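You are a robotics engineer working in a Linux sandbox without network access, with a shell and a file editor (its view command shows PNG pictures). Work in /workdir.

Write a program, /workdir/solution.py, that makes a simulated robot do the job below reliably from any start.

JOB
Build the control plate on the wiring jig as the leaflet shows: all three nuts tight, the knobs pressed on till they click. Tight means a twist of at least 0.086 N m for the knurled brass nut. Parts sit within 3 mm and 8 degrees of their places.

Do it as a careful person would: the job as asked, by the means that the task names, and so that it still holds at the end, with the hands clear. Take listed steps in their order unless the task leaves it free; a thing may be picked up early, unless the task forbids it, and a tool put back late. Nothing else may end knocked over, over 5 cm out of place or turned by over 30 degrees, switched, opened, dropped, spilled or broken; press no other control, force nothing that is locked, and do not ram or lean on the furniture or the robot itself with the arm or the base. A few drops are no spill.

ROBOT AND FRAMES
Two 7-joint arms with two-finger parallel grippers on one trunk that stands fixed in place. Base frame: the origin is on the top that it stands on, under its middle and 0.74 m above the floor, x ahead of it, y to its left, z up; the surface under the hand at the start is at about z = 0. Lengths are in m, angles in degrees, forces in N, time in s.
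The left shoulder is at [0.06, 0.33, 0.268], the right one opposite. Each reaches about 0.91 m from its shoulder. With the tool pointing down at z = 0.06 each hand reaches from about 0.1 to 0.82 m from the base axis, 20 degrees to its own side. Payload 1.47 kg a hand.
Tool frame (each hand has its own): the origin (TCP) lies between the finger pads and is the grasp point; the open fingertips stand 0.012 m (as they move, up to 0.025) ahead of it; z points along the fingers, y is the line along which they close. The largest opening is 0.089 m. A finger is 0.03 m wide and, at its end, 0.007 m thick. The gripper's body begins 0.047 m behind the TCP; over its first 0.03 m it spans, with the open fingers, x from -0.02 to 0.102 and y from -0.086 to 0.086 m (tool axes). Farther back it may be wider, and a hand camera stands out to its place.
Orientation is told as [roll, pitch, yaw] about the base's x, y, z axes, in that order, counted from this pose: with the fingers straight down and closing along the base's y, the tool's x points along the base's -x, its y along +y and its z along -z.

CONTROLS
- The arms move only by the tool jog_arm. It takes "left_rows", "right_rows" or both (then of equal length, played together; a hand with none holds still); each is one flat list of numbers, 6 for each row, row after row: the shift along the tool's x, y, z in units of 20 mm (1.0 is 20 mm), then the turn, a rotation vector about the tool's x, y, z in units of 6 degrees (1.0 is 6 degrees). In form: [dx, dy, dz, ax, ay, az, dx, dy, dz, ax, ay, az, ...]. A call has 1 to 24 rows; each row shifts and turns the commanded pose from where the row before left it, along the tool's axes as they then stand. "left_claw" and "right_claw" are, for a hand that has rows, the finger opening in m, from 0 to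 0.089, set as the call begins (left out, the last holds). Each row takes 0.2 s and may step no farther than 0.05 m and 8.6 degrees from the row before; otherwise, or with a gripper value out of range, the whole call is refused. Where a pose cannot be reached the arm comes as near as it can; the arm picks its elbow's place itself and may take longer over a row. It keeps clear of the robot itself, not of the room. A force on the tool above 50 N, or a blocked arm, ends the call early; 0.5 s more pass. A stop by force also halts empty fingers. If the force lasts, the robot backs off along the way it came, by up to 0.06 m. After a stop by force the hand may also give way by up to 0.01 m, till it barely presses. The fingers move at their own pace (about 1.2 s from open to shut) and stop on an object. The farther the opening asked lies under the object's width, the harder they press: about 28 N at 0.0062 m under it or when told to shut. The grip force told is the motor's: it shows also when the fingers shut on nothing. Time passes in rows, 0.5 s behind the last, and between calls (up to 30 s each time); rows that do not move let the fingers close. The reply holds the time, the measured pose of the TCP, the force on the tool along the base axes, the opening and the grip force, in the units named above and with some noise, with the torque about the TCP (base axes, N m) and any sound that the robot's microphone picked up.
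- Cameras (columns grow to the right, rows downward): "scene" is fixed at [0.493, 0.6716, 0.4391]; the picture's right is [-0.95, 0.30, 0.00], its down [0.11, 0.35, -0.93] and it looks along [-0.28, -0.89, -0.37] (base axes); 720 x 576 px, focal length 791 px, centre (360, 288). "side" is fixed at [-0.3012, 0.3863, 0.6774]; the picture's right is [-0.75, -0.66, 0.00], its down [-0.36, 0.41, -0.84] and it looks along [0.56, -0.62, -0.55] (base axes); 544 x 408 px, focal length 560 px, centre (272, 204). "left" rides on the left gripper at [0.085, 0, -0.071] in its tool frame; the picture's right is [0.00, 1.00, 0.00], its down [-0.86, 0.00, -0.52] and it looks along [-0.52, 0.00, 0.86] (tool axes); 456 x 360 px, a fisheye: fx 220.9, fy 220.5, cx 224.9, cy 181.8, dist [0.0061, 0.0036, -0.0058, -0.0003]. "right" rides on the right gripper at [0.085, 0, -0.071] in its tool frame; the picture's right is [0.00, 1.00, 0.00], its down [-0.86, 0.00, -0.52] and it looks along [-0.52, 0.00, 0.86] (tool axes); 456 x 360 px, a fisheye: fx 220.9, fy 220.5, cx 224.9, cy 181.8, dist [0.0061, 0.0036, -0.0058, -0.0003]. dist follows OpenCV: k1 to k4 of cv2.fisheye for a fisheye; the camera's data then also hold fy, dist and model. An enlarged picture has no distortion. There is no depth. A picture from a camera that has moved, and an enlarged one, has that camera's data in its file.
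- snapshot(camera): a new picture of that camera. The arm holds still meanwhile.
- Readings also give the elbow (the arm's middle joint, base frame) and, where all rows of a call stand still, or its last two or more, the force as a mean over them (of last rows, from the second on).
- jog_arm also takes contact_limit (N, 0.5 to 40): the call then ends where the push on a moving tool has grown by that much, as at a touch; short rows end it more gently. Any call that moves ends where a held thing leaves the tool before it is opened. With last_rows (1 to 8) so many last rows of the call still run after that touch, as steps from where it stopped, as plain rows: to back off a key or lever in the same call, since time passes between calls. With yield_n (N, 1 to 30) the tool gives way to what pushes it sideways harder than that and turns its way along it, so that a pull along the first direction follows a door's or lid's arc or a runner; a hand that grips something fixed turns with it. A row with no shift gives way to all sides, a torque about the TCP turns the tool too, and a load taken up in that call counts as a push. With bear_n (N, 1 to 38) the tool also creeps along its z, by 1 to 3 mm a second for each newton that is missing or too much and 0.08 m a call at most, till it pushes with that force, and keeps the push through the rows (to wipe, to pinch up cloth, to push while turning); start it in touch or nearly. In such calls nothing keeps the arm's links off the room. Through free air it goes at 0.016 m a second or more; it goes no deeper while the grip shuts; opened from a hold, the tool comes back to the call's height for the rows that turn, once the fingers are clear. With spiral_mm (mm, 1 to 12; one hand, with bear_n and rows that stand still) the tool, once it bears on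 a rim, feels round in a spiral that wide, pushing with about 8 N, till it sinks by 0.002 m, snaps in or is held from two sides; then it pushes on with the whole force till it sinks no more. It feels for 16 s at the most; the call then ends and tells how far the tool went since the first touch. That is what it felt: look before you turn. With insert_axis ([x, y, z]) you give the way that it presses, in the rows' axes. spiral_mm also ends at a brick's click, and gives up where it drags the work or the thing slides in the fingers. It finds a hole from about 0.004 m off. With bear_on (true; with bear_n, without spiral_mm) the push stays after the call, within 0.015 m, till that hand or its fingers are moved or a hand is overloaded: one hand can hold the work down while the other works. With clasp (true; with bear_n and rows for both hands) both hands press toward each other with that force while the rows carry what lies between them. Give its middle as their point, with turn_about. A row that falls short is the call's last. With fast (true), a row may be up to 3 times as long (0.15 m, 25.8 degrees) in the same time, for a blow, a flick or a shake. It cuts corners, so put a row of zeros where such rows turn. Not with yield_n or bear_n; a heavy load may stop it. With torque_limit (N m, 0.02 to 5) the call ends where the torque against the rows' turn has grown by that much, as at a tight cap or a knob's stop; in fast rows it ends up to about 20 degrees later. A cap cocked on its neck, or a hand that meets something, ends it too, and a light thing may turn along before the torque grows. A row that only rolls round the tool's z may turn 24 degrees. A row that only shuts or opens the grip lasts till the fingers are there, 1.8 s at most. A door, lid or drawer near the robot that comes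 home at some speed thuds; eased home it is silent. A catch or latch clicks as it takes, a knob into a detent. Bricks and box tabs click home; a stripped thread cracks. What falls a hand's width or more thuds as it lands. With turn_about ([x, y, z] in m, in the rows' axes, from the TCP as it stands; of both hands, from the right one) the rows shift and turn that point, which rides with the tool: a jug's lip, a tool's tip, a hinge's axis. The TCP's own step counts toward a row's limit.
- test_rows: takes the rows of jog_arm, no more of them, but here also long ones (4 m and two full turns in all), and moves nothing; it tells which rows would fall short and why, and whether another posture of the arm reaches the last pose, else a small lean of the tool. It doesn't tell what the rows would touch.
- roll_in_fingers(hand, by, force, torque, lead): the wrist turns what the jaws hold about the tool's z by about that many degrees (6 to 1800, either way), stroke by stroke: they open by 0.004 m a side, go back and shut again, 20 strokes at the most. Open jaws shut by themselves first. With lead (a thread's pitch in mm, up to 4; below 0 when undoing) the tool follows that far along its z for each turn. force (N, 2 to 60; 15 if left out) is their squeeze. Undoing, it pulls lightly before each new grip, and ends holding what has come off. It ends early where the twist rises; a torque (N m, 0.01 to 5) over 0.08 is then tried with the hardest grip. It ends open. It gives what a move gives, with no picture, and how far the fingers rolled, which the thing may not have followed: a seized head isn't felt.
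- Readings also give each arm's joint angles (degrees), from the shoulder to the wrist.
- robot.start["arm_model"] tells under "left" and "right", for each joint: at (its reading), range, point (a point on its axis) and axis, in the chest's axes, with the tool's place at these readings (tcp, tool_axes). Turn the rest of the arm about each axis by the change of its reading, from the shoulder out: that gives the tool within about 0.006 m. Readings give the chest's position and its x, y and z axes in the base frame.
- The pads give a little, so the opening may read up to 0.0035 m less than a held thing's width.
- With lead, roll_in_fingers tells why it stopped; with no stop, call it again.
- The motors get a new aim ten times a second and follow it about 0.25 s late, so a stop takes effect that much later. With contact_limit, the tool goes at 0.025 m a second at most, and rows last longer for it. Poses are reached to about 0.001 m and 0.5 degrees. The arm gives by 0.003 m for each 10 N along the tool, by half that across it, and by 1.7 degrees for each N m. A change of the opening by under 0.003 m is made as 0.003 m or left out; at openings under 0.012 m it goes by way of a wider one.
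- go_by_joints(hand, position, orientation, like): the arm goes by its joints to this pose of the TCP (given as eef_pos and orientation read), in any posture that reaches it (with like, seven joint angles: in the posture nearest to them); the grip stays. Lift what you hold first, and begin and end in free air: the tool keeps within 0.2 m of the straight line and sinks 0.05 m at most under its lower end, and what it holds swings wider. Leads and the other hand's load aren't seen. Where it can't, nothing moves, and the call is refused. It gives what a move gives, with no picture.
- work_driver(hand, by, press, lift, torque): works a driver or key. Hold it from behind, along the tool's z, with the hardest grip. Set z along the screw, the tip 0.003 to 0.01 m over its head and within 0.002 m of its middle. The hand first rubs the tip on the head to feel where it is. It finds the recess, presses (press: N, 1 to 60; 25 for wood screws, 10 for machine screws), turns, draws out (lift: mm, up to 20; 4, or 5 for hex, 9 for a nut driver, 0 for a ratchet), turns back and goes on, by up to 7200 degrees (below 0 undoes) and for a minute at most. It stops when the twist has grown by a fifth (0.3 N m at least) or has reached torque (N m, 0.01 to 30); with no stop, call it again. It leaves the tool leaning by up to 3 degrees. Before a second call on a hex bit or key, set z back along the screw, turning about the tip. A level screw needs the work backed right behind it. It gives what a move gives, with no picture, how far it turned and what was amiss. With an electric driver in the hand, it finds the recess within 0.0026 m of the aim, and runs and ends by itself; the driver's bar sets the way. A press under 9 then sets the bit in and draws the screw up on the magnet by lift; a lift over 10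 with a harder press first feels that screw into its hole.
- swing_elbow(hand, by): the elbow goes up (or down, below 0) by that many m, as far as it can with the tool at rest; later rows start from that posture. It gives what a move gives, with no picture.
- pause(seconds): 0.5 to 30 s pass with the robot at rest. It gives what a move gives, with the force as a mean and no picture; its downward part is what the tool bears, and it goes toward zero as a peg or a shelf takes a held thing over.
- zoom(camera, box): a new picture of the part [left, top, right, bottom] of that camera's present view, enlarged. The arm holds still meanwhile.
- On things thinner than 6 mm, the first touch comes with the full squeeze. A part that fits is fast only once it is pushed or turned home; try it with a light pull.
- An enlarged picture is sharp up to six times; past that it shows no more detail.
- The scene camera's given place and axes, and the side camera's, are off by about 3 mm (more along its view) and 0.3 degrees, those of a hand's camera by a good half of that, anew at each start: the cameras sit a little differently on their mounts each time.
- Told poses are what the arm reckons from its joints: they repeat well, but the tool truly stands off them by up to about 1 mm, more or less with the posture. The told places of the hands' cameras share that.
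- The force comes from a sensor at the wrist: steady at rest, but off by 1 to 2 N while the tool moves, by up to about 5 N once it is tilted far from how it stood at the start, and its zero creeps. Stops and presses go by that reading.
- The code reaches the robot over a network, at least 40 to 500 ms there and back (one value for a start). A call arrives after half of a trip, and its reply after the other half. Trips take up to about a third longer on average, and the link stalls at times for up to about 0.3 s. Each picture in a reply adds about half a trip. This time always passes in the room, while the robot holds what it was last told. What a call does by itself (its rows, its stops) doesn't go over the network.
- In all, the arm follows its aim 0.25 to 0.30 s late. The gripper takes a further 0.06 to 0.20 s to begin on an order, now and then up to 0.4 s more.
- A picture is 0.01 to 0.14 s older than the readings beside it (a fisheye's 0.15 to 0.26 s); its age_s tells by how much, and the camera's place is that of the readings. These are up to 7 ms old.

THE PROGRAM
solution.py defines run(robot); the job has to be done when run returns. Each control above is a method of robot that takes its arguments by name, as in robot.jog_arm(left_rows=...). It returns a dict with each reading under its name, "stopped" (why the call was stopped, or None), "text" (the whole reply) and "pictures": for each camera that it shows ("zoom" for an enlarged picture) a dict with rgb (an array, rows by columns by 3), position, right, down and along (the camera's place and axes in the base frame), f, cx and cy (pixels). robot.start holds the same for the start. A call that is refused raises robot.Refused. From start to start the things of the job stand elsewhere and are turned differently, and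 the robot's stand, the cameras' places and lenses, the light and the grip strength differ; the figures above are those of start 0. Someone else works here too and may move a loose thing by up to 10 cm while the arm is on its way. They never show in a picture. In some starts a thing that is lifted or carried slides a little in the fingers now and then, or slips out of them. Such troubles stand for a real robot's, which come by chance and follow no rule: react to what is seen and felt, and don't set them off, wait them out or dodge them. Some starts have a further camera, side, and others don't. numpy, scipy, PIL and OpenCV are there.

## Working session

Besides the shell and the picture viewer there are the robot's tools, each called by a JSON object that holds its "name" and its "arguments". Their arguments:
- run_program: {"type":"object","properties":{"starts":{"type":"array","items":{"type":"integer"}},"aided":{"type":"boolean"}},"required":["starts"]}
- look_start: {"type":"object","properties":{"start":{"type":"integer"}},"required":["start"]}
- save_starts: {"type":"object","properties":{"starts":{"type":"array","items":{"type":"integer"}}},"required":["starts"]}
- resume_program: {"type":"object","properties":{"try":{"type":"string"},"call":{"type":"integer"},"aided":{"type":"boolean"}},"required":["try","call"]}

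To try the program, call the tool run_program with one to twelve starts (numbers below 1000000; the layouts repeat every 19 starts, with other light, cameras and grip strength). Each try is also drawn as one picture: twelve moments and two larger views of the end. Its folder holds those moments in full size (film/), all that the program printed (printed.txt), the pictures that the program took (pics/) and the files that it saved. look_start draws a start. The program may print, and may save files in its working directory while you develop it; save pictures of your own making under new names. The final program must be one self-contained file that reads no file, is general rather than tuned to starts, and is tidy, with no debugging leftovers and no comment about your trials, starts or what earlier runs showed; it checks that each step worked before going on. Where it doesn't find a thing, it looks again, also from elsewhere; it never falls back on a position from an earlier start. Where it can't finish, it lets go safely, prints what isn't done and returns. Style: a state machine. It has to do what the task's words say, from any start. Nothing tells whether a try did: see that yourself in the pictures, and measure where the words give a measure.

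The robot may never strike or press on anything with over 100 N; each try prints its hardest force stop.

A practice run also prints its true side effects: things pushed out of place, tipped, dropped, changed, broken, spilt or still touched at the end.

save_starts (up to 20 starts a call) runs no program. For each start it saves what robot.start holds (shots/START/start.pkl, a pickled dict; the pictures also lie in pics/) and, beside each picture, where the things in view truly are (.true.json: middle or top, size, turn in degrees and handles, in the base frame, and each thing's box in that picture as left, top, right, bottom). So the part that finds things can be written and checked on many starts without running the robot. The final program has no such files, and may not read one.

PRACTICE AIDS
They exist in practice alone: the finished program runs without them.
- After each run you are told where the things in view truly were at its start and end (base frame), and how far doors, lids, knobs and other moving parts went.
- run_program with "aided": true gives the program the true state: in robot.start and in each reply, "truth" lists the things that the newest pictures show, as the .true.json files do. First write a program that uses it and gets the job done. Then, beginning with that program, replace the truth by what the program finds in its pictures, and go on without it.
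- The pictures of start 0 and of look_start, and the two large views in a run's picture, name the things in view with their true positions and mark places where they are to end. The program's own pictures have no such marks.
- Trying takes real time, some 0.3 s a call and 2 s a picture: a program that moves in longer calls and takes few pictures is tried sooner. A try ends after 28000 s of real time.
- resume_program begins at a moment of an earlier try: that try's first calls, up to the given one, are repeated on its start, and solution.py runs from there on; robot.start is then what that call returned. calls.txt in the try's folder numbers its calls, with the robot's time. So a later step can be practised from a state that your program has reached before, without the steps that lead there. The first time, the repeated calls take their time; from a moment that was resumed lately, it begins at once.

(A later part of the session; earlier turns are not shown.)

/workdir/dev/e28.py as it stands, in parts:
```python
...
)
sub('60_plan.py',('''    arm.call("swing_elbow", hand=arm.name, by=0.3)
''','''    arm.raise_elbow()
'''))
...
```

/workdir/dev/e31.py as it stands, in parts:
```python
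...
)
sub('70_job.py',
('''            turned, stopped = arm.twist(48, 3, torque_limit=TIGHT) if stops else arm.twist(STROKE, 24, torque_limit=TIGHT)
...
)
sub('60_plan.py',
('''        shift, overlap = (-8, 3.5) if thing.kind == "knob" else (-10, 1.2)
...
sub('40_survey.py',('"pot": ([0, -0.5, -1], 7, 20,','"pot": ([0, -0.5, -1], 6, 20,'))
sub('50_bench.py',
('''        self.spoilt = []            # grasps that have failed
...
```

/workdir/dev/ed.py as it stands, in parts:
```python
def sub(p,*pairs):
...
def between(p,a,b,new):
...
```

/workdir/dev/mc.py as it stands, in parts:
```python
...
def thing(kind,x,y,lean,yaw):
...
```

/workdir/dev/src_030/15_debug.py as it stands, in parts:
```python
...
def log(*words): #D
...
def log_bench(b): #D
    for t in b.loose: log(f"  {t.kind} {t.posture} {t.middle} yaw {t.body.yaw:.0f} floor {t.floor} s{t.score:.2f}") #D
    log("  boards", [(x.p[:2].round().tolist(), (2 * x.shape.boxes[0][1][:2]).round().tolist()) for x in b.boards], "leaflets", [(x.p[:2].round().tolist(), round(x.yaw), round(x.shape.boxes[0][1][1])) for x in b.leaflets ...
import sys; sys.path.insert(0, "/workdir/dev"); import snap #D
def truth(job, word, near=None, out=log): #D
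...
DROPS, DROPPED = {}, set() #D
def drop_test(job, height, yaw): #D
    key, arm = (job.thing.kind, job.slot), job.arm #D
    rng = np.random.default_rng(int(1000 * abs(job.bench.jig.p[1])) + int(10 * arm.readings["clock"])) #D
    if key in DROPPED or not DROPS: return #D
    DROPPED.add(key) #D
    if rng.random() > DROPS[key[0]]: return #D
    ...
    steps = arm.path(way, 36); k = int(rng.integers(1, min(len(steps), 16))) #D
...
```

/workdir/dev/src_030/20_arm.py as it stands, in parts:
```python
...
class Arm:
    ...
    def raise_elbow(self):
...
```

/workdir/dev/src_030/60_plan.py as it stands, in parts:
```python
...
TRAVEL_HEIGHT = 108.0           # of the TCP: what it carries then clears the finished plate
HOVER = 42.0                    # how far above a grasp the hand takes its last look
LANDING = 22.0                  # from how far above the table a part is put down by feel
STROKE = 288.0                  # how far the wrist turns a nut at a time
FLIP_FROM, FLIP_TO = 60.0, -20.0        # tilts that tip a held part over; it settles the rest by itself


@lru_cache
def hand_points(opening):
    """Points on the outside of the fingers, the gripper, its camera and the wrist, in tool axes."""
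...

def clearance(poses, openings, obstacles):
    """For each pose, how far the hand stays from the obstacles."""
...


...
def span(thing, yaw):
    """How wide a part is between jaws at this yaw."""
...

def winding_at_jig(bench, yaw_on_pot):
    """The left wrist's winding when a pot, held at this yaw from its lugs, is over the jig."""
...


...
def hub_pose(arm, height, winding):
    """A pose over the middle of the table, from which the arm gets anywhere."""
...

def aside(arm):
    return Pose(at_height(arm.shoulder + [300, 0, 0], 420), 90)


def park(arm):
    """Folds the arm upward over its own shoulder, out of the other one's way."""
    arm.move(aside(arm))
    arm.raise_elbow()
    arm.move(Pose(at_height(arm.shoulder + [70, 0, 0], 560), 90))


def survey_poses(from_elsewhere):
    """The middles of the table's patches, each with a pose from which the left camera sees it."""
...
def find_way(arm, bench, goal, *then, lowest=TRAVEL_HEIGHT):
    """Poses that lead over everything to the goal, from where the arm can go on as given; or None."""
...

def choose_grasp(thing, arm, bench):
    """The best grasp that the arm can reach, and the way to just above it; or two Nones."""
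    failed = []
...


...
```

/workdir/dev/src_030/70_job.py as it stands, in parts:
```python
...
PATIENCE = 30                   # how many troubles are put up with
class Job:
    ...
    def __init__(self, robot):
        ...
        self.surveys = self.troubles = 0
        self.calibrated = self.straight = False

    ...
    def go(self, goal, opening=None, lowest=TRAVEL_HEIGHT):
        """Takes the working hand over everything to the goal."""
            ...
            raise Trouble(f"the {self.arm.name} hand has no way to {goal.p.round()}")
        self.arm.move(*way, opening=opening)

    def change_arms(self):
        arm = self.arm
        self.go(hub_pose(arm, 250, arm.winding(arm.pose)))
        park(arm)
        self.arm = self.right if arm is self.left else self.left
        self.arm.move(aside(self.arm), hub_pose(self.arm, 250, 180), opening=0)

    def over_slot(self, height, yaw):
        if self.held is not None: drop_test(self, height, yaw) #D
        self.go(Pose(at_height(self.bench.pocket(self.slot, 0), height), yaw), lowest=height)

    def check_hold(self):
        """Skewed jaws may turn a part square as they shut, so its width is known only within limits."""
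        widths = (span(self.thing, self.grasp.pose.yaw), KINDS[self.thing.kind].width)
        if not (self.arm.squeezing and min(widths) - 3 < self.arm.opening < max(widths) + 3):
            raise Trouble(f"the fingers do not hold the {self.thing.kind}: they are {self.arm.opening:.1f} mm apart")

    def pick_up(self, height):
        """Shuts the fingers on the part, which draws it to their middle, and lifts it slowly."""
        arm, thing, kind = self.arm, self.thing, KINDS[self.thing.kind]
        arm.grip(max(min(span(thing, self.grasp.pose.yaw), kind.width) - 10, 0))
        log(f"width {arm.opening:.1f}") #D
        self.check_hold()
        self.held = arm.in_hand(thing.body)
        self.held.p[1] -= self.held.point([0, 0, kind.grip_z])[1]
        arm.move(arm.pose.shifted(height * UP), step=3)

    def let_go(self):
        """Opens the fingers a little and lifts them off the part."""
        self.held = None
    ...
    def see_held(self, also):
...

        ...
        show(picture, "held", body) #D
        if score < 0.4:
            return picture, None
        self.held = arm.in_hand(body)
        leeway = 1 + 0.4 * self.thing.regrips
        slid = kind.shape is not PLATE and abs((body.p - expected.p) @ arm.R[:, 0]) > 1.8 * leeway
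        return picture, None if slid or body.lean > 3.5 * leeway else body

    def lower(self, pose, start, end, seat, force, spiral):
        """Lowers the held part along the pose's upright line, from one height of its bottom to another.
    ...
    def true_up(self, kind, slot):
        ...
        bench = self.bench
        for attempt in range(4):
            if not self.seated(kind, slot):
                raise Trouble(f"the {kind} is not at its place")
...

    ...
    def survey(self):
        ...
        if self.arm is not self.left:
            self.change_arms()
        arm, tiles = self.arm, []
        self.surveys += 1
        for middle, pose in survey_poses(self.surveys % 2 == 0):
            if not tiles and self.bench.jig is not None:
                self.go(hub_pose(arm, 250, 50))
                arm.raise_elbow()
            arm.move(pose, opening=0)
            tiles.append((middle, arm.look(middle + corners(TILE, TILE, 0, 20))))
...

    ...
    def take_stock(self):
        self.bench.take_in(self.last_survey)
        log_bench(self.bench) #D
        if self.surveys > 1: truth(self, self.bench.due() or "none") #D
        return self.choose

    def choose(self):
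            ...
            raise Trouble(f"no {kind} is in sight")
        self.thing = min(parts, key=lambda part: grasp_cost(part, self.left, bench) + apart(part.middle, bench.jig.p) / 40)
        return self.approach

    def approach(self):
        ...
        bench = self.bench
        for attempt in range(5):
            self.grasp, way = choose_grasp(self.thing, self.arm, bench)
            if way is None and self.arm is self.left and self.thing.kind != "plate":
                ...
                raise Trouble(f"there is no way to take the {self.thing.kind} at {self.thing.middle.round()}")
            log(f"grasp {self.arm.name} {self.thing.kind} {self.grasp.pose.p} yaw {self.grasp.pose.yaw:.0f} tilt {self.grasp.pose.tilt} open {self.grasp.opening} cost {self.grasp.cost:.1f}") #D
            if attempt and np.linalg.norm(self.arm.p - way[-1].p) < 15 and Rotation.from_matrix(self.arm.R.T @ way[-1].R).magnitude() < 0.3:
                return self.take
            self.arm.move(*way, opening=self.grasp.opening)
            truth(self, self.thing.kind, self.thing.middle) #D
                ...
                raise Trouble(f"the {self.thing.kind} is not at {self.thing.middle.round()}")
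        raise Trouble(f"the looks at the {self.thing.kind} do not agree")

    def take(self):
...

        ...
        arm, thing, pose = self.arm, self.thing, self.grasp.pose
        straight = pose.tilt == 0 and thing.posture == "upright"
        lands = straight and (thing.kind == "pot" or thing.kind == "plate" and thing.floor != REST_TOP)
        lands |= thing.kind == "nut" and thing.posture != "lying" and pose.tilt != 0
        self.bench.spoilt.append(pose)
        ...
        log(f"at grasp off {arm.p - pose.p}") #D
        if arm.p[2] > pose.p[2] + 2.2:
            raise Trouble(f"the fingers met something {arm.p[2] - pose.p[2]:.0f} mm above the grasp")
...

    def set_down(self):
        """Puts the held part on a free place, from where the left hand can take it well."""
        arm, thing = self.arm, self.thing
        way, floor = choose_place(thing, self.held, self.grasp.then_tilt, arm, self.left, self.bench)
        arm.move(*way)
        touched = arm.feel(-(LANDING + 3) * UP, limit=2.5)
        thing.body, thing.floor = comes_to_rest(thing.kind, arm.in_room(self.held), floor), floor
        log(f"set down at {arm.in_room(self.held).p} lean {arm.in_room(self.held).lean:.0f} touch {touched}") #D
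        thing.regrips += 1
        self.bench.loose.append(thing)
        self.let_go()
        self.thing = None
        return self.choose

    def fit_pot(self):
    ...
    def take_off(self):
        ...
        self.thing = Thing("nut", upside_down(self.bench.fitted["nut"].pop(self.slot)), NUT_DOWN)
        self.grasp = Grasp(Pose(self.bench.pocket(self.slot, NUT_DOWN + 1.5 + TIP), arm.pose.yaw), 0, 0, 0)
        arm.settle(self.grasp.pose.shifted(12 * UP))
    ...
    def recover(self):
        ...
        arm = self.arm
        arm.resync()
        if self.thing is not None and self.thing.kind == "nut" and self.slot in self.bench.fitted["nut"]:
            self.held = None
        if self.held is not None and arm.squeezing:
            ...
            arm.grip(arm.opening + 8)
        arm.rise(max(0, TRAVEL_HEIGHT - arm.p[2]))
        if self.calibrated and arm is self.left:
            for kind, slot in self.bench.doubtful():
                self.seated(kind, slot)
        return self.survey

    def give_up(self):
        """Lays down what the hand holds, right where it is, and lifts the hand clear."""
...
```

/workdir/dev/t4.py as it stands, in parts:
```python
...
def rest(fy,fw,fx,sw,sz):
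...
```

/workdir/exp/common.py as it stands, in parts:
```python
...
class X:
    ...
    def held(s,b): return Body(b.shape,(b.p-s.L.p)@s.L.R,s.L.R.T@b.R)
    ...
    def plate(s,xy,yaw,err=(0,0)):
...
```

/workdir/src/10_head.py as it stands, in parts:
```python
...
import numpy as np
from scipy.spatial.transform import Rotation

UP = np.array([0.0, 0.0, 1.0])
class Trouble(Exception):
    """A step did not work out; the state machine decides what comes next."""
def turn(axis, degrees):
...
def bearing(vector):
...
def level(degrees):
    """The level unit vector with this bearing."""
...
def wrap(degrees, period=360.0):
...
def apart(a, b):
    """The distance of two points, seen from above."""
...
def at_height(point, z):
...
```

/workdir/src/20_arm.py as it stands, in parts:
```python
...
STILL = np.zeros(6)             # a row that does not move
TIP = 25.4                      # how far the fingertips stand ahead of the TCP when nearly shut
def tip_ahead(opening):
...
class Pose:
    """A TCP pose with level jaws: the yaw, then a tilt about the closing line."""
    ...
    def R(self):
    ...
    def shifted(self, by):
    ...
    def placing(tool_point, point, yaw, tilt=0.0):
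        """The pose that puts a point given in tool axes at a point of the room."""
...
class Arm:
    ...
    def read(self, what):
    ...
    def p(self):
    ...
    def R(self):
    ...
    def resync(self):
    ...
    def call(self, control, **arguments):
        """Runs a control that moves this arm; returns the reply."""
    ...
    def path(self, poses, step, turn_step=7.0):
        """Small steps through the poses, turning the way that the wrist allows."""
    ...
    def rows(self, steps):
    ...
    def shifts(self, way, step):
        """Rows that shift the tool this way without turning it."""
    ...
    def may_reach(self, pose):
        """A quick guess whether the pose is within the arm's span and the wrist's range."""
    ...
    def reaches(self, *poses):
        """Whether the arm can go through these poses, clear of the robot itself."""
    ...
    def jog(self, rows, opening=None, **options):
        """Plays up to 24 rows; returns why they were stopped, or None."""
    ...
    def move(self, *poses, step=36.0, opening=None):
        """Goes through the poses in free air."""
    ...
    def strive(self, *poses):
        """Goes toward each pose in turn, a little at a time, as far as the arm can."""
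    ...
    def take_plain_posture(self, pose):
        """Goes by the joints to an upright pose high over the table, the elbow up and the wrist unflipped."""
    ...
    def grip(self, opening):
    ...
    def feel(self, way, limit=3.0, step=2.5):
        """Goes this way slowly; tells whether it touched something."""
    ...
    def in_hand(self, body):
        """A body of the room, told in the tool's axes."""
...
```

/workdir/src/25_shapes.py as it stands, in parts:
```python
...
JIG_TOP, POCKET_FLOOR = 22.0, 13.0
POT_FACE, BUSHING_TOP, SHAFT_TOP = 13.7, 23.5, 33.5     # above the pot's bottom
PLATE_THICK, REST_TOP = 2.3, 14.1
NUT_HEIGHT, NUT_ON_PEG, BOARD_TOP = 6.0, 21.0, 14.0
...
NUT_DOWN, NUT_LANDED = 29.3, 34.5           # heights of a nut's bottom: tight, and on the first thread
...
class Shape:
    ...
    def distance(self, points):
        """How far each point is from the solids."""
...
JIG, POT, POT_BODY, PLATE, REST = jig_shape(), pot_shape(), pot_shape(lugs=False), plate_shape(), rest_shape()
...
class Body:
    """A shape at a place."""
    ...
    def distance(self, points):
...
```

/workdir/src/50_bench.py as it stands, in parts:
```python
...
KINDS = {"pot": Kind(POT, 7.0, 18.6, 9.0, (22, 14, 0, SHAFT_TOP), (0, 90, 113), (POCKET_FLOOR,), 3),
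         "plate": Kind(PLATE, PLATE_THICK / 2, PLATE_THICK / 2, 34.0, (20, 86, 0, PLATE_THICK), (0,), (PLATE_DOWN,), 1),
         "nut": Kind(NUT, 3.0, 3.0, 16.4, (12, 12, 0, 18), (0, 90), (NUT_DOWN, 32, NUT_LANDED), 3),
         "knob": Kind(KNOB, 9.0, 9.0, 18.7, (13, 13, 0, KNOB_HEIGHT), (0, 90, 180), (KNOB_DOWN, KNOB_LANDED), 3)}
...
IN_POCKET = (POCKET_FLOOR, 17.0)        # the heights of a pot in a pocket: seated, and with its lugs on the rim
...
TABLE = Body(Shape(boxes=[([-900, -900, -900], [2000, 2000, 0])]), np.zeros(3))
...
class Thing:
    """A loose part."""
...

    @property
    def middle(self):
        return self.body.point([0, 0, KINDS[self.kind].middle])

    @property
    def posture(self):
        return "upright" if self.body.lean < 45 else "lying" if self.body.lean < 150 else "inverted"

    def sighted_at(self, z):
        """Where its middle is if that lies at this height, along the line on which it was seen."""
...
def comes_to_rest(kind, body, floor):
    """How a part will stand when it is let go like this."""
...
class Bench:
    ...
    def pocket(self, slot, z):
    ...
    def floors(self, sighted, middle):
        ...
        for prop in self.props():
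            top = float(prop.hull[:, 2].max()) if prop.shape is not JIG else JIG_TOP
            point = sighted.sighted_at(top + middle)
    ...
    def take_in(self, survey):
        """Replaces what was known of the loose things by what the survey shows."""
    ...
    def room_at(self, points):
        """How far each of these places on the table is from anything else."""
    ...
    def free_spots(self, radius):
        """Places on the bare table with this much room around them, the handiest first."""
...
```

```bash
cd /workdir; cat > /tmp/e2.py <<'E'
import sys; sys.path.insert(0,'/workdir/dev')
from ed import *
sub('10_head.py',('from scipy.spatial','from scipy.ndimage import minimum_filter1d\nfrom scipy.spatial'))
sub('50_bench.py',('top = float(prop.hull[:, 2].max()) if prop.shape is not JIG else JIG_TOP','top = JIG_TOP if prop is self.jig else prop.p[2] + prop.shape.hull[:, 2].max()'),
('''    def sighted_at(self, z):''','''    @property
    def ground(self):
        """The height of what is under fingers that take it."""
        return {NUT_ON_PEG: BOARD_TOP, REST_TOP: 0.0, **dict.fromkeys(IN_POCKET, JIG_TOP)}.get(self.floor, self.floor)

    def sighted_at(self, z):'''))
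sub('60_plan.py',('''FLIP_FROM, FLIP_TO = 60.0, -20.0        # tilts that tip a held part over; it settles the rest by itself
''','''FLIP_FROM, FLIP_TO = 60.0, -20.0        # tilts that tip a held part over; it settles the rest by itself
PIN_OPENING = 10.0              # of fingers that press on a part to drag it
AROUND, SLANTS, SHIFTS = range(0, 360, 15), (12, -12, 22, -22, 34, 45), (0, 4, -4, 8, -8, 10, -10, 12, -12)
NO_GRASP = 100.0                # the cost of a part that cannot be taken
'''))
between('60_plan.py','def clearance','def winding_at_jig','''def clearance(poses, openings, obstacles, load=np.zeros((0, 3))):
    """For each pose, how far the hand and the points of its load stay from the obstacles."""
    openings = np.broadcast_to(np.ceil(openings), len(poses))
    points = np.array([pose.p + np.r_[hand_points(opening), load] @ pose.R.T for pose, opening in zip(poses, openings)])
    return np.min([body.distance(points).min(1) for body in obstacles], axis=0)


@dataclass
class Grasp:
    pose: Pose
    width: float                # of the part between the jaws
    then_tilt: float            # the tilt at which the part is put down again, if it must be
    cost: float
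    opening: float = PIN_OPENING
    slide: np.ndarray = None    # the way that the part is dragged, if it is not gripped


def grasp_at(thing, point, width, yaw, tilt, aside, overlap, then_tilt, cost):
    """The grasp that has a point of the part this far aside of the pads' middle and behind their tips."""
    tip = tip_ahead(width)
    pose = Pose.placing([aside, 0, tip - overlap], point, yaw, tilt)
    lowest_corner = pose.p[2] + tip * pose.R[2, 2] - 15 * abs(pose.R[2, 0])
    return Grasp(pose.shifted(max(0, thing.ground + 1.2 - lowest_corner) * UP), width, then_tilt, cost)


def plate_grasps(plate):
    """Grasps across the plate, unless it stands on its edge."""
    body = plate.body
    roll = abs(body.R[2, 0])
    return [grasp_at(plate, body.point([0, y, PLATE_THICK / 2]), KINDS["plate"].width * np.sqrt(1 - roll ** 2),
                     bearing(body.R[:, 1]) + side, 0, 0, 2.6 + 17 * roll, 0, abs(y) / 25)
            for side, y in product((0, 180), range(-48, 49, 4)) if roll < 0.7]


def stem_grasps(pot):
    """Grasps by the thread: the fingertips come down to an upright pot's face, and keep beside a lying one's."""
    body, kind = pot.body, KINDS["pot"]
    if pot.posture == "upright":
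        rise = 13 * np.sin(np.radians(body.lean))
        holds = [(yaw, 0, 0, kind.grip_z - POT_FACE - rise, 0, abs(wrap(yaw - body.yaw - 180)) / 120) for yaw in AROUND]
        holds += [(yaw, tilt, -10 * np.sign(tilt), 1.2 - rise, tilt, 10 + abs(tilt) / 10)
                  for yaw, tilt in product(AROUND, SLANTS)]
    else:
        top, aside = bearing(body.R[:, 2]), 11.5 - 8 * np.cos(np.radians(body.lean))
        holds = [(top + 180, 0, -aside, 4.9, FLIP_FROM, 0), (top, 0, aside, 4.9, 0, 10)] * (body.lean < 120)
    return [grasp_at(pot, body.point([0, 0, kind.grip_z]), kind.width, *hold) for hold in holds]


def bulk_grasps(thing):
    """Grasps across a whole part: level pads overlap its middle, tilted ones hold it near their lower corner.

    A nut or a knob that does not stand upright is best taken so that it can be tipped over.
    """
    top = bearing(thing.body.R[:, 2]) if thing.body.lean % 180 > 5 else 0
    ready = thing.body.lean < 10
    holds = [(top + yaw, 0, shift, 0, 10 * (not ready) + abs(shift) / 4) for yaw, shift in product(AROUND, SHIFTS)]
    holds += [(top + yaw, tilt, 0, tilt, 12 - 2 * ready + abs(tilt) / 10) for yaw, tilt in product(AROUND, SLANTS)]
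    if thing.kind != "pot" and thing.posture == "inverted":
        holds += [(top + yaw, FLIP_FROM, 0, FLIP_TO, 0) for yaw in AROUND]
    if thing.kind != "pot" and thing.posture == "lying":
        holds += [(top, FLIP_FROM, 0, FLIP_TO, 0), (top, 50, 0, FLIP_TO, 2.5), (top + 180, 0, -10, FLIP_FROM, 4)]
    overlap, corner = {"pot": (8.0, (8, 5.0)), "knob": (4.5, (8, 3.5)),
                       "nut": (1.8, (10, 3.0) if thing.posture == "lying" else (12.5, 2.0))}[thing.kind]
    grasps, hull = [], thing.body.hull - thing.middle
    for yaw, tilt, shift, then_tilt, cost in holds:
        across = hull @ level(yaw + 90)
        point = thing.middle + (across.min() + across.max()) / 2 * level(yaw + 90)
        on_pads = (-corner[0] * np.sign(tilt), corner[1]) if tilt else (shift, overlap)
        skew = max(0, np.ptp(across) - KINDS[thing.kind].width)
        grasps.append(grasp_at(thing, point, np.ptp(across), yaw, tilt, *on_pads, then_tilt, cost + skew / 2))
    return grasps


def usable(grasps, arm, bench):
    """Those of the grasps that the arm may reach and that have not failed before."""
    return [grasp for grasp in grasps if arm.may_reach(grasp.pose) and not any(
        abs(wrap(grasp.pose.yaw - bad.yaw, 180)) < 25 and apart(grasp.pose.p, bad.p) < 6 for bad in bench.spoilt)]


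def awkwardness(pose, arm):
    winding = arm.winding(pose)
    return max(0, abs(winding - 180) - 110) / 40 + abs(winding - arm.winding(arm.pose)) / 400


def grasps_for(thing, arm, bench, obstacles):
    """The grasps that keep the hand clear of the obstacles, the best first."""
    if thing.kind != "pot":
        grasps = plate_grasps(thing) if thing.kind == "plate" else bulk_grasps(thing)
    elif thing.body.lean < 10:
        grasps = [grasp for grasp in stem_grasps(thing)
                  if grasp.pose.tilt or 25 < winding_at_jig(bench, grasp.pose.yaw - thing.body.yaw) < 335]
    else:
        grasps = stem_grasps(thing) + bulk_grasps(thing)
    grasps, clear = usable(grasps, arm, bench), []
    for play, penalty in ((10, 0), (5, 2)) * bool(grasps):
        gaps = clearance([grasp.pose for grasp in grasps], [grasp.width + play for grasp in grasps], obstacles)
        clear += [replace(grasp, opening=grasp.width + play,
                          cost=grasp.cost + penalty + awkwardness(grasp.pose, arm) + 1.5 * max(0, 5 - gap))
                  for grasp, gap in zip(grasps, gaps) if gap > 0.7]
    return sorted(clear, key=lambda grasp: grasp.cost)


def grasp_cost(thing, arm, bench, obstacles):
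    return min((grasp.cost for grasp in grasps_for(thing, arm, bench, obstacles)), default=NO_GRASP)


def pins_on(thing):
    """Poses with the fingertips on top of a part; a lying one is best nested between them."""
    hull, top = thing.body.hull, bearing(thing.body.R[:, 2])
    for yaw in range(0, 360, 30):
        under = (hull - thing.middle) @ turn("z", top + yaw)
        under = hull[(abs(under[:, 0]) < 16) & (abs(abs(under[:, 1]) - 9) < 4.5)]
        pose = Pose(at_height(thing.middle, under[:, 2].max(initial=thing.middle[2]) + TIP), top + yaw)
        yield Grasp(pose, 0, 0, abs(wrap(yaw, 180)) / 30 * (thing.posture == "lying"))


def drags_for(thing, arm, bench):
    """Ways to slide a part to where it can be gripped, the shortest first; a short one may push the plate's rest along."""
    obstacles, pins = bench.obstacles(thing), usable(pins_on(thing), arm, bench)
    core = thing.middle + 0.9 * (thing.body.hull - thing.middle) + UP
    for length in (10, 18, 30, 50, 80, 120) * bool(pins):
        drags = []
        for slide in (length * level(bench.jig.yaw + angle) for angle in np.arange(0, 360, 22.5)):
            track = np.linspace(0, 1, 2 + length // 10)[:, None] * slide
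            inside = [(body.distance(core + track[:, None]) == 0).sum(1) for body in obstacles]
            hit = [body for body, counts in zip(obstacles, inside) if counts.max() > counts[0]]
            if any(body is not bench.rest or length > 20 for body in hit):
                continue
            then = Thing(thing.kind, comes_to_rest(thing.kind, thing.body.shifted(slide), thing.floor), thing.floor)
            cost = grasp_cost(then, arm, bench, [body.shifted(slide * (body is bench.rest) * len(hit)) for body in obstacles])
            for pin in pins * (cost < NO_GRASP):
                if clearance([pin.pose.shifted(shift) for shift in track], PIN_OPENING, obstacles).min() > 1.5:
                    drags.append(replace(pin, cost=pin.cost + cost + awkwardness(pin.pose, arm), slide=slide))
        yield from sorted(drags, key=lambda drag: drag.cost)


''')
between('60_plan.py','def choose_grasp',None,'''def hugging(arm, bench, way, held, margin):
    """The same way with the held part kept low, so that it has not far to fall if it slips."""
    if len(way) == 1:
        return way
    steps = [step for step in arm.path(way[:-1], 15) if step.p[2] > min(way[0].p[2], way[-2].p[2]) - 0.1]
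    obstacles, sinks, clear = bench.obstacles() + [TABLE], np.zeros(len(steps)), np.ones(len(steps), bool)
    for sink in range(6, 100, 6):
        clear &= clearance([step.shifted(-sink * UP) for step in steps], arm.opening, obstacles, held.hull) > margin
        sinks[clear] = sink
        if not clear.any():
            break
    low = [step.shifted(-sink * UP) for step, sink in zip(steps, minimum_filter1d(sinks, 3))] + way[-1:]
    return low if arm.reaches(*low[::len(low) // 8 + 1], low[-1]) else way


def choose_grasp(thing, arm, bench):
    """The best grasp, or else drag, that the arm can reach, and the way to just above it; or two Nones."""
    failed = []
    for grasp in chain(grasps_for(thing, arm, bench, bench.obstacles(thing)), drags_for(thing, arm, bench)):
        pose = grasp.pose
        if not any(pose.tilt == other.tilt and abs(wrap(pose.yaw - other.yaw)) < 40 for other in failed):
            then = [pose] if grasp.slide is None else [pose, pose.shifted(grasp.slide)]
            way = find_way(arm, bench, pose.shifted(HOVER * UP), *then)
            if way is not None:
                return grasp, way
            failed.append(pose)
    return None, None


def placings(thing, held, tilt, arm, bench):
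    """Poses that put a held part on a free place, each with the part as it then comes to rest.

    A steeply tilted hand had better not point away from the shoulder, where the wrist may flip.
    """
    kind = KINDS[thing.kind]
    places = [(spot, range(0, 360, 30)) for spot in bench.free_spots(min(np.hypot(*kind.extent[:2]) + 12, 40))[:8]]
    if thing.kind == "plate":
        places.append((bench.rest.p, [bench.rest.yaw + 90, bench.rest.yaw + 270]))
    elif thing.floor == 0 and apart(thing.middle, arm.p) < 40:
        places.insert(0, (at_height(thing.middle, 0), [arm.pose.yaw]))
    for spot, yaws in places:
        for yaw in sorted(yaws, key=lambda yaw: abs(abs(arm.winding(Pose(spot, yaw)) - 180) - 70 * (tilt > 30))):
            pose = Pose.placing(held.point([0, 0, kind.middle]), spot, yaw, tilt)
            body = Body(held.shape, pose.p + pose.R @ held.p, pose.R @ held.R)
            pose = pose.shifted((spot[2] - body.hull[:, 2].min()) * UP)
            free = spot[2] or min(bench.room_at(body.hull).min(), clearance([pose], arm.opening + 9, bench.obstacles())[0]) > 6
            if free and arm.may_reach(pose):
                yield pose, Thing(thing.kind, comes_to_rest(thing.kind, body, spot[2]), spot[2])


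def choose_place(thing, held, tilt, arm, left, bench):
    """The way to just above a place where the left hand can take the held part well, and that place's height."""
    second_best = []
    for pose, then in placings(thing, held, tilt, arm, bench):
        cost = grasp_cost(then, left, bench, bench.obstacles())
        way = find_way(arm, bench, pose.shifted(LANDING * UP), pose) if cost < 2 else None
        if way is not None:
            return way, then.floor
        if cost >= 2:
            second_best.append((cost, pose, then.floor))
    for _, pose, floor in sorted(second_best, key=lambda option: option[0]):
        way = find_way(arm, bench, pose.shifted(LANDING * UP), pose)
        if way is not None:
            return way, floor
    raise Trouble(f"there is no place to put the {thing.kind}")
''')
sub('60_plan.py',('''    arm.raise_elbow()
''','''    arm.call("swing_elbow", hand=arm.name, by=0.3)
'''),('def aside(arm):','def beside(arm):'),('arm.move(aside(arm))','arm.move(beside(arm))'))

J='70_job.py'
sub(J,('self.calibrated = self.straight = False','self.calibrated = self.straight = self.shaken = False'),
('''        self.arm.move(*way, opening=opening)

    def change_arms(self):
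        arm = self.arm
        self.go(hub_pose(arm, 250, arm.winding(arm.pose)))
        park(arm)
        self.arm = self.right if arm is self.left else self.left
        self.arm.move(aside(self.arm), hub_pose(self.arm, 250, 180), opening=0)

    def over_slot(self, height, yaw):
        if self.held is not None: drop_test(self, height, yaw) #D
''','''        if self.held is not None:
            way = hugging(self.arm, self.bench, way, self.held, 9)
            drop_test(self, way) #D
        self.arm.move(*way, opening=opening)

    def withdraw(self):
        """Takes the empty hand high over the table, from however tight a corner, and gives the arm its plain posture."""
        arm = self.arm
        hub = hub_pose(arm, 380, arm.winding(arm.pose))
        arm.strive(*find_way(arm, self.bench, hub) or [arm.pose.at_height(max(arm.p[2], 160)), hub])
        if arm.p[2] > 150:
            arm.take_plain_posture(hub_pose(arm, 380, 90))

    def change_arms(self):
        self.withdraw()
        park(self.arm)
        self.arm = self.right if self.arm is self.left else self.left
        self.arm.move(beside(self.arm), hub_pose(self.arm, 250, 180), opening=0)

    def over_slot(self, height, yaw):
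'''),
('''        widths = (span(self.thing, self.grasp.pose.yaw), KINDS[self.thing.kind].width)
        if not (self.arm.squeezing and min(widths) - 3 <''','''        widths = (self.grasp.width, KINDS[self.thing.kind].width)
        if not (self.arm.squeezing and min(widths) - 4 <'''),
('''        arm, thing, kind = self.arm, self.thing, KINDS[self.thing.kind]
        arm.grip(max(min(span(thing, self.grasp.pose.yaw), kind.width) - 10, 0))
''','''        arm, thing, grasp = self.arm, self.thing, self.grasp
        arm.grip(max(min(grasp.width, KINDS[thing.kind].width) - 10, 0))
'''),
('''        self.held.p[1] -= self.held.point([0, 0, kind.grip_z])[1]
''','''        self.held.p[1] = (thing.body.p - grasp.pose.p) @ grasp.pose.R[:, 1]
'''),
('''        if score < 0.4:
            return picture, None
        self.held = arm.in_hand(body)
        leeway = 1 + 0.4 * self.thing.regrips
        slid = kind.shape is not PLATE and abs((body.p - expected.p) @ arm.R[:, 0]) > 1.8 * leeway
        return picture, None if slid or body.lean > 3.5 * leeway else body
''','''        if score < 0.4:
            return picture, None
        self.held = arm.in_hand(body)
        leeway = 1 + 0.4 * min(self.thing.regrips, 3)
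        slid = kind.shape is not PLATE and abs((body.p - expected.p) @ arm.R[:, 0]) > 1.8 * leeway
        unsure = kind.shape is POT and score < 0.62 / leeway
        return picture, None if slid or unsure or body.lean > min(3.5 * leeway, 5 if kind.shape is PLATE else 8) else body
'''),
('''        arm, tiles = self.arm, []
        self.surveys += 1
        for middle, pose in survey_poses(self.surveys % 2 == 0):
            if not tiles and self.bench.jig is not None:
                self.go(hub_pose(arm, 250, 50))
                arm.raise_elbow()
''','''        if self.surveys == PATIENCE:
            return self.give_up
        if self.bench.jig is not None:
            self.withdraw()
        arm, tiles = self.arm, []
        self.surveys += 1
        for middle, pose in survey_poses(self.surveys % 2 == 0):
'''),
('''        self.bench.take_in(self.last_survey)
''','''        self.bench.take_in(self.last_survey)
        self.shaken = False
'''),
('''            self.change_arms()
        if unfinished:''','''            self.change_arms()
        if self.arm.contorted:
            self.withdraw()
        if unfinished:'''),
('''        self.thing = min(parts, key=lambda part: grasp_cost(part, self.left, bench) + apart(part.middle, bench.jig.p) / 40)
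''','''        self.thing = min(parts, key=lambda part: apart(part.middle, bench.jig.p) / 40
                         + grasp_cost(part, self.left, bench, bench.obstacles(part)))
'''),
('''cost {self.grasp.cost:.1f}") #D''','''cost {self.grasp.cost:.1f} slide {self.grasp.slide}") #D'''),
('''            if attempt and np.linalg.norm(self.arm.p - way[-1].p) < 15 and Rotation.from_matrix(self.arm.R.T @ way[-1].R).magnitude() < 0.3:
                return self.take
''','''            turned = Rotation.from_matrix(self.arm.R.T @ way[-1].R).magnitude()
            if attempt and np.linalg.norm(self.arm.p - way[-1].p) < 15 and turned < 0.3:
                break
'''),
('''        raise Trouble(f"the looks at the {self.thing.kind} do not agree")
''','''        return self.take if self.grasp.slide is None else self.drag
'''),
('''        for attempt in range(5):
            self.grasp, way = choose_grasp''','''        for attempt in range(4):
            self.grasp, way = choose_grasp'''),
('''        straight = pose.tilt == 0 and thing.posture == "upright"
        lands = straight and (thing.kind == "pot" or thing.kind == "plate" and thing.floor != REST_TOP)
''','''        straight = pose.tilt == 0 and thing.body.lean < 10
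        lands = straight and thing.kind == "pot" or thing.kind == "plate" and thing.floor != REST_TOP
'''),
('''        if arm.p[2] > pose.p[2] + 2.2:''','''        if arm.p[2] > pose.p[2] + (2.2 if thing.body.lean < 10 else 4.0):'''),
('''    def set_down(self):
''','''    def drag(self):
        """Slides a part that the fingers cannot get around, by pressing on it with their tips."""
        arm, pose = self.arm, self.grasp.pose
        self.bench.spoilt.append(pose)
        arm.move(pose.shifted(HOVER * UP), opening=PIN_OPENING)
        if not arm.feel(-(HOVER + 4) * UP):
            raise Trouble(f"the fingertips missed the {self.thing.kind}")
        log(f"pinned off {arm.p - pose.p}") #D
        arm.jog(arm.shifts(-2 * UP, 1) + [STILL])
        log(f"pressing {arm.read('force')}") #D
        arm.feel(self.grasp.slide, limit=15, step=5)
        log(f"dragged {arm.p - pose.p} {arm.read('force')}") #D
        return self.recover

    def set_down(self):
'''),
('''        arm.move(*way)
        touched''','''        arm.move(*hugging(arm, self.bench, way, self.held, 16))
        touched'''),
('''        thing.regrips += 1
        self.bench.loose.append(thing)
        self.let_go()
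        self.thing = None
        return self.choose
''','''        thing.regrips, thing.score, thing.eye = thing.regrips + 1, 0.5, None
        self.bench.loose.append(thing)
        self.let_go()
        self.thing = None
        return self.recover if self.shaken or thing.regrips > 5 else self.choose
'''),
('''Grasp(Pose(self.bench.pocket(self.slot, NUT_DOWN + 1.5 + TIP), arm.pose.yaw), 0, 0, 0)''','''Grasp(Pose(self.bench.pocket(self.slot, NUT_DOWN + 1.5 + TIP), arm.pose.yaw), KINDS["nut"].width, 0, 0)'''),
('''        arm.resync()
        if self.thing is not None and self.thing.kind == "nut" and''','''        arm.resync()
        self.shaken = True
        if self.thing is not None and self.thing.kind == "nut" and'''),
('''        arm.rise(max(0, TRAVEL_HEIGHT - arm.p[2]))
        if self.calibrated and arm is self.left:
''','''        arm.rise(max(0, TRAVEL_HEIGHT - arm.p[2]))
        if self.calibrated:
            if arm is not self.left:
                self.change_arms()
            elif arm.contorted or find_way(arm, self.bench, Pose(self.bench.pocket(0, TRAVEL_HEIGHT), arm.pose.yaw)) is None:
                self.withdraw()
'''))
between('15_debug.py','def drop_test',None,'''def drop_test(job, way): #D
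    key, arm = (job.thing.kind, job.slot), job.arm #D
    rng = np.random.default_rng(int(1000 * abs(job.bench.jig.p[1])) + int(10 * arm.readings["clock"])) #D
    if key in DROPPED or not DROPS: return #D
    DROPPED.add(key) #D
    if rng.random() > DROPS[key[0]]: return #D
    steps = arm.path(way, 36); k = int(rng.integers(1, len(steps) + 1)) #D
    arm.move(*steps[:k]); w = arm.opening #D
    stop = arm.jog(arm.rows(steps[k:k + 3] or steps[-1:]) + [STILL] * 2, w + 5) #D
    log(f"DROP {key} at {steps[k - 1].p} row {k}/{len(steps)}"); arm.grip(w - 10 if w > 10 else 0) #D
    raise Trouble("test drop") #D
''')
sub('15_debug.py',('''log(f"  {t.kind} {t.posture} {t.middle} yaw''','''log(f"  {t.kind} {t.posture} {t.body.lean:.0f} {t.middle} yaw'''),('floor {t.floor} s','floor {t.floor:.0f} s'))
E
python3 /tmp/e2.py; ./build.sh; python3 dev/lint.py; grep -n "grip_z" src/*.py | cut -c1-160; cat dev/mc.py
```

```text
undefined []
once ['fit_nut', 'fit_pot', 'fit_plate', 'fit_knob']
attrs set()
long [1020, 1129, 1146, 1188, 1382, 1499, 1649, 1937]
src/50_bench.py:8:    grip_z: float               # the height on its axis at which it is held
src/50_bench.py:90:    axes, middle, guesses = picture.tool_axes, expected.point([0, 0, kind.grip_z]), []
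src/60_plan.py:69:        holds = [(yaw, 0, 0, kind.grip_z - POT_FACE - rise, 0, abs(wrap(yaw - body.yaw - 180)) / 120) for yaw in AROUND]
src/60_plan.py:75:    return [grasp_at(pot, body.point([0, 0, kind.grip_z]), kind.width, *hold) for hold in holds]
from off import *
import time
class A(S.Arm):
    def __init__(s): s.name='left'; s.shoulder=S.SHOULDER['left']
    pose=S.Pose(np.array([300,0,108.]),120)
B=S.Bench(); B.jig=S.Body(S.JIG,np.array([255,-69,22.]),S.turn('z',180)); B.rest=S.Body(S.REST,np.array([346,-90,14.1]),S.turn('z',-2))
B.boards=[S.Body(S.Shape(boxes=[([-74,-55,0],[74,55,14])]),np.array([323,-301,0.]),S.turn('z',28))]
B.leaflets=[S.Body(S.Shape(boxes=[([0,-222,-200],[150,222,305])]),np.array([450,-21,0.]),S.turn('y',25))]
for k in S.SLOTS: B.fitted['pot'][k]=B.place('pot',k)
B.fitted['plate'][0]=B.place('plate',0)
rng=np.random.default_rng(0); arm=A()
def thing(kind,x,y,lean,yaw):
    b=S.Body(S.KINDS[kind].shape,np.zeros(3),S.turn('z',yaw)@S.turn('y',lean)); b.p=np.array([x,y,9.])-b.R[:,2]*S.KINDS[kind].grip_z
    return S.Thing(kind,S.comes_to_rest(kind,b,0),0)
g=S.grasps_for(thing('knob',306,-67.7,90,-155),arm,B); print(len(g),g[:1])
for kind,lean in (('knob',0),('knob',90),('nut',0),('pot',0),('pot',90)):
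    bad=[];n=0;t=time.time()
    while n<120:
        x,y=rng.uniform(180,450),rng.uniform(-260,60); T=thing(kind,x,y,lean,rng.uniform(0,360))
        pts=T.body.point(np.concatenate([S.ring(r,z)[:,:3] for r,*e in T.body.shape.cylinders for z in e]))
        d=min(o.distance(pts).min() for o in B.obstacles())
        if not 0.1<d<20: continue
        n+=1
        if not S.grasps_for(T,arm,B): bad.append((round(x),round(y)))
    print(kind,lean,len(bad),'of',n,bad[:14],round((time.time()-t)/n,2))
```

```bash
cd /workdir && ls && wc -l src/*.py && cat build.sh
```

```text
__pycache__
build.sh
dev
exp
pics
runs
shots
solution.py
src
start0
view
    57 src/10_head.py
    29 src/15_debug.py
   289 src/20_arm.py
   197 src/25_shapes.py
   151 src/30_picture.py
   160 src/40_survey.py
   340 src/50_bench.py
   295 src/60_plan.py
   488 src/70_job.py
  2006 total
#!/bin/sh
# usage: build.sh [experiment file appended at the end]
cd /workdir; cat src/*.py $1 > solution.py; python3 -m py_compile solution.py
```

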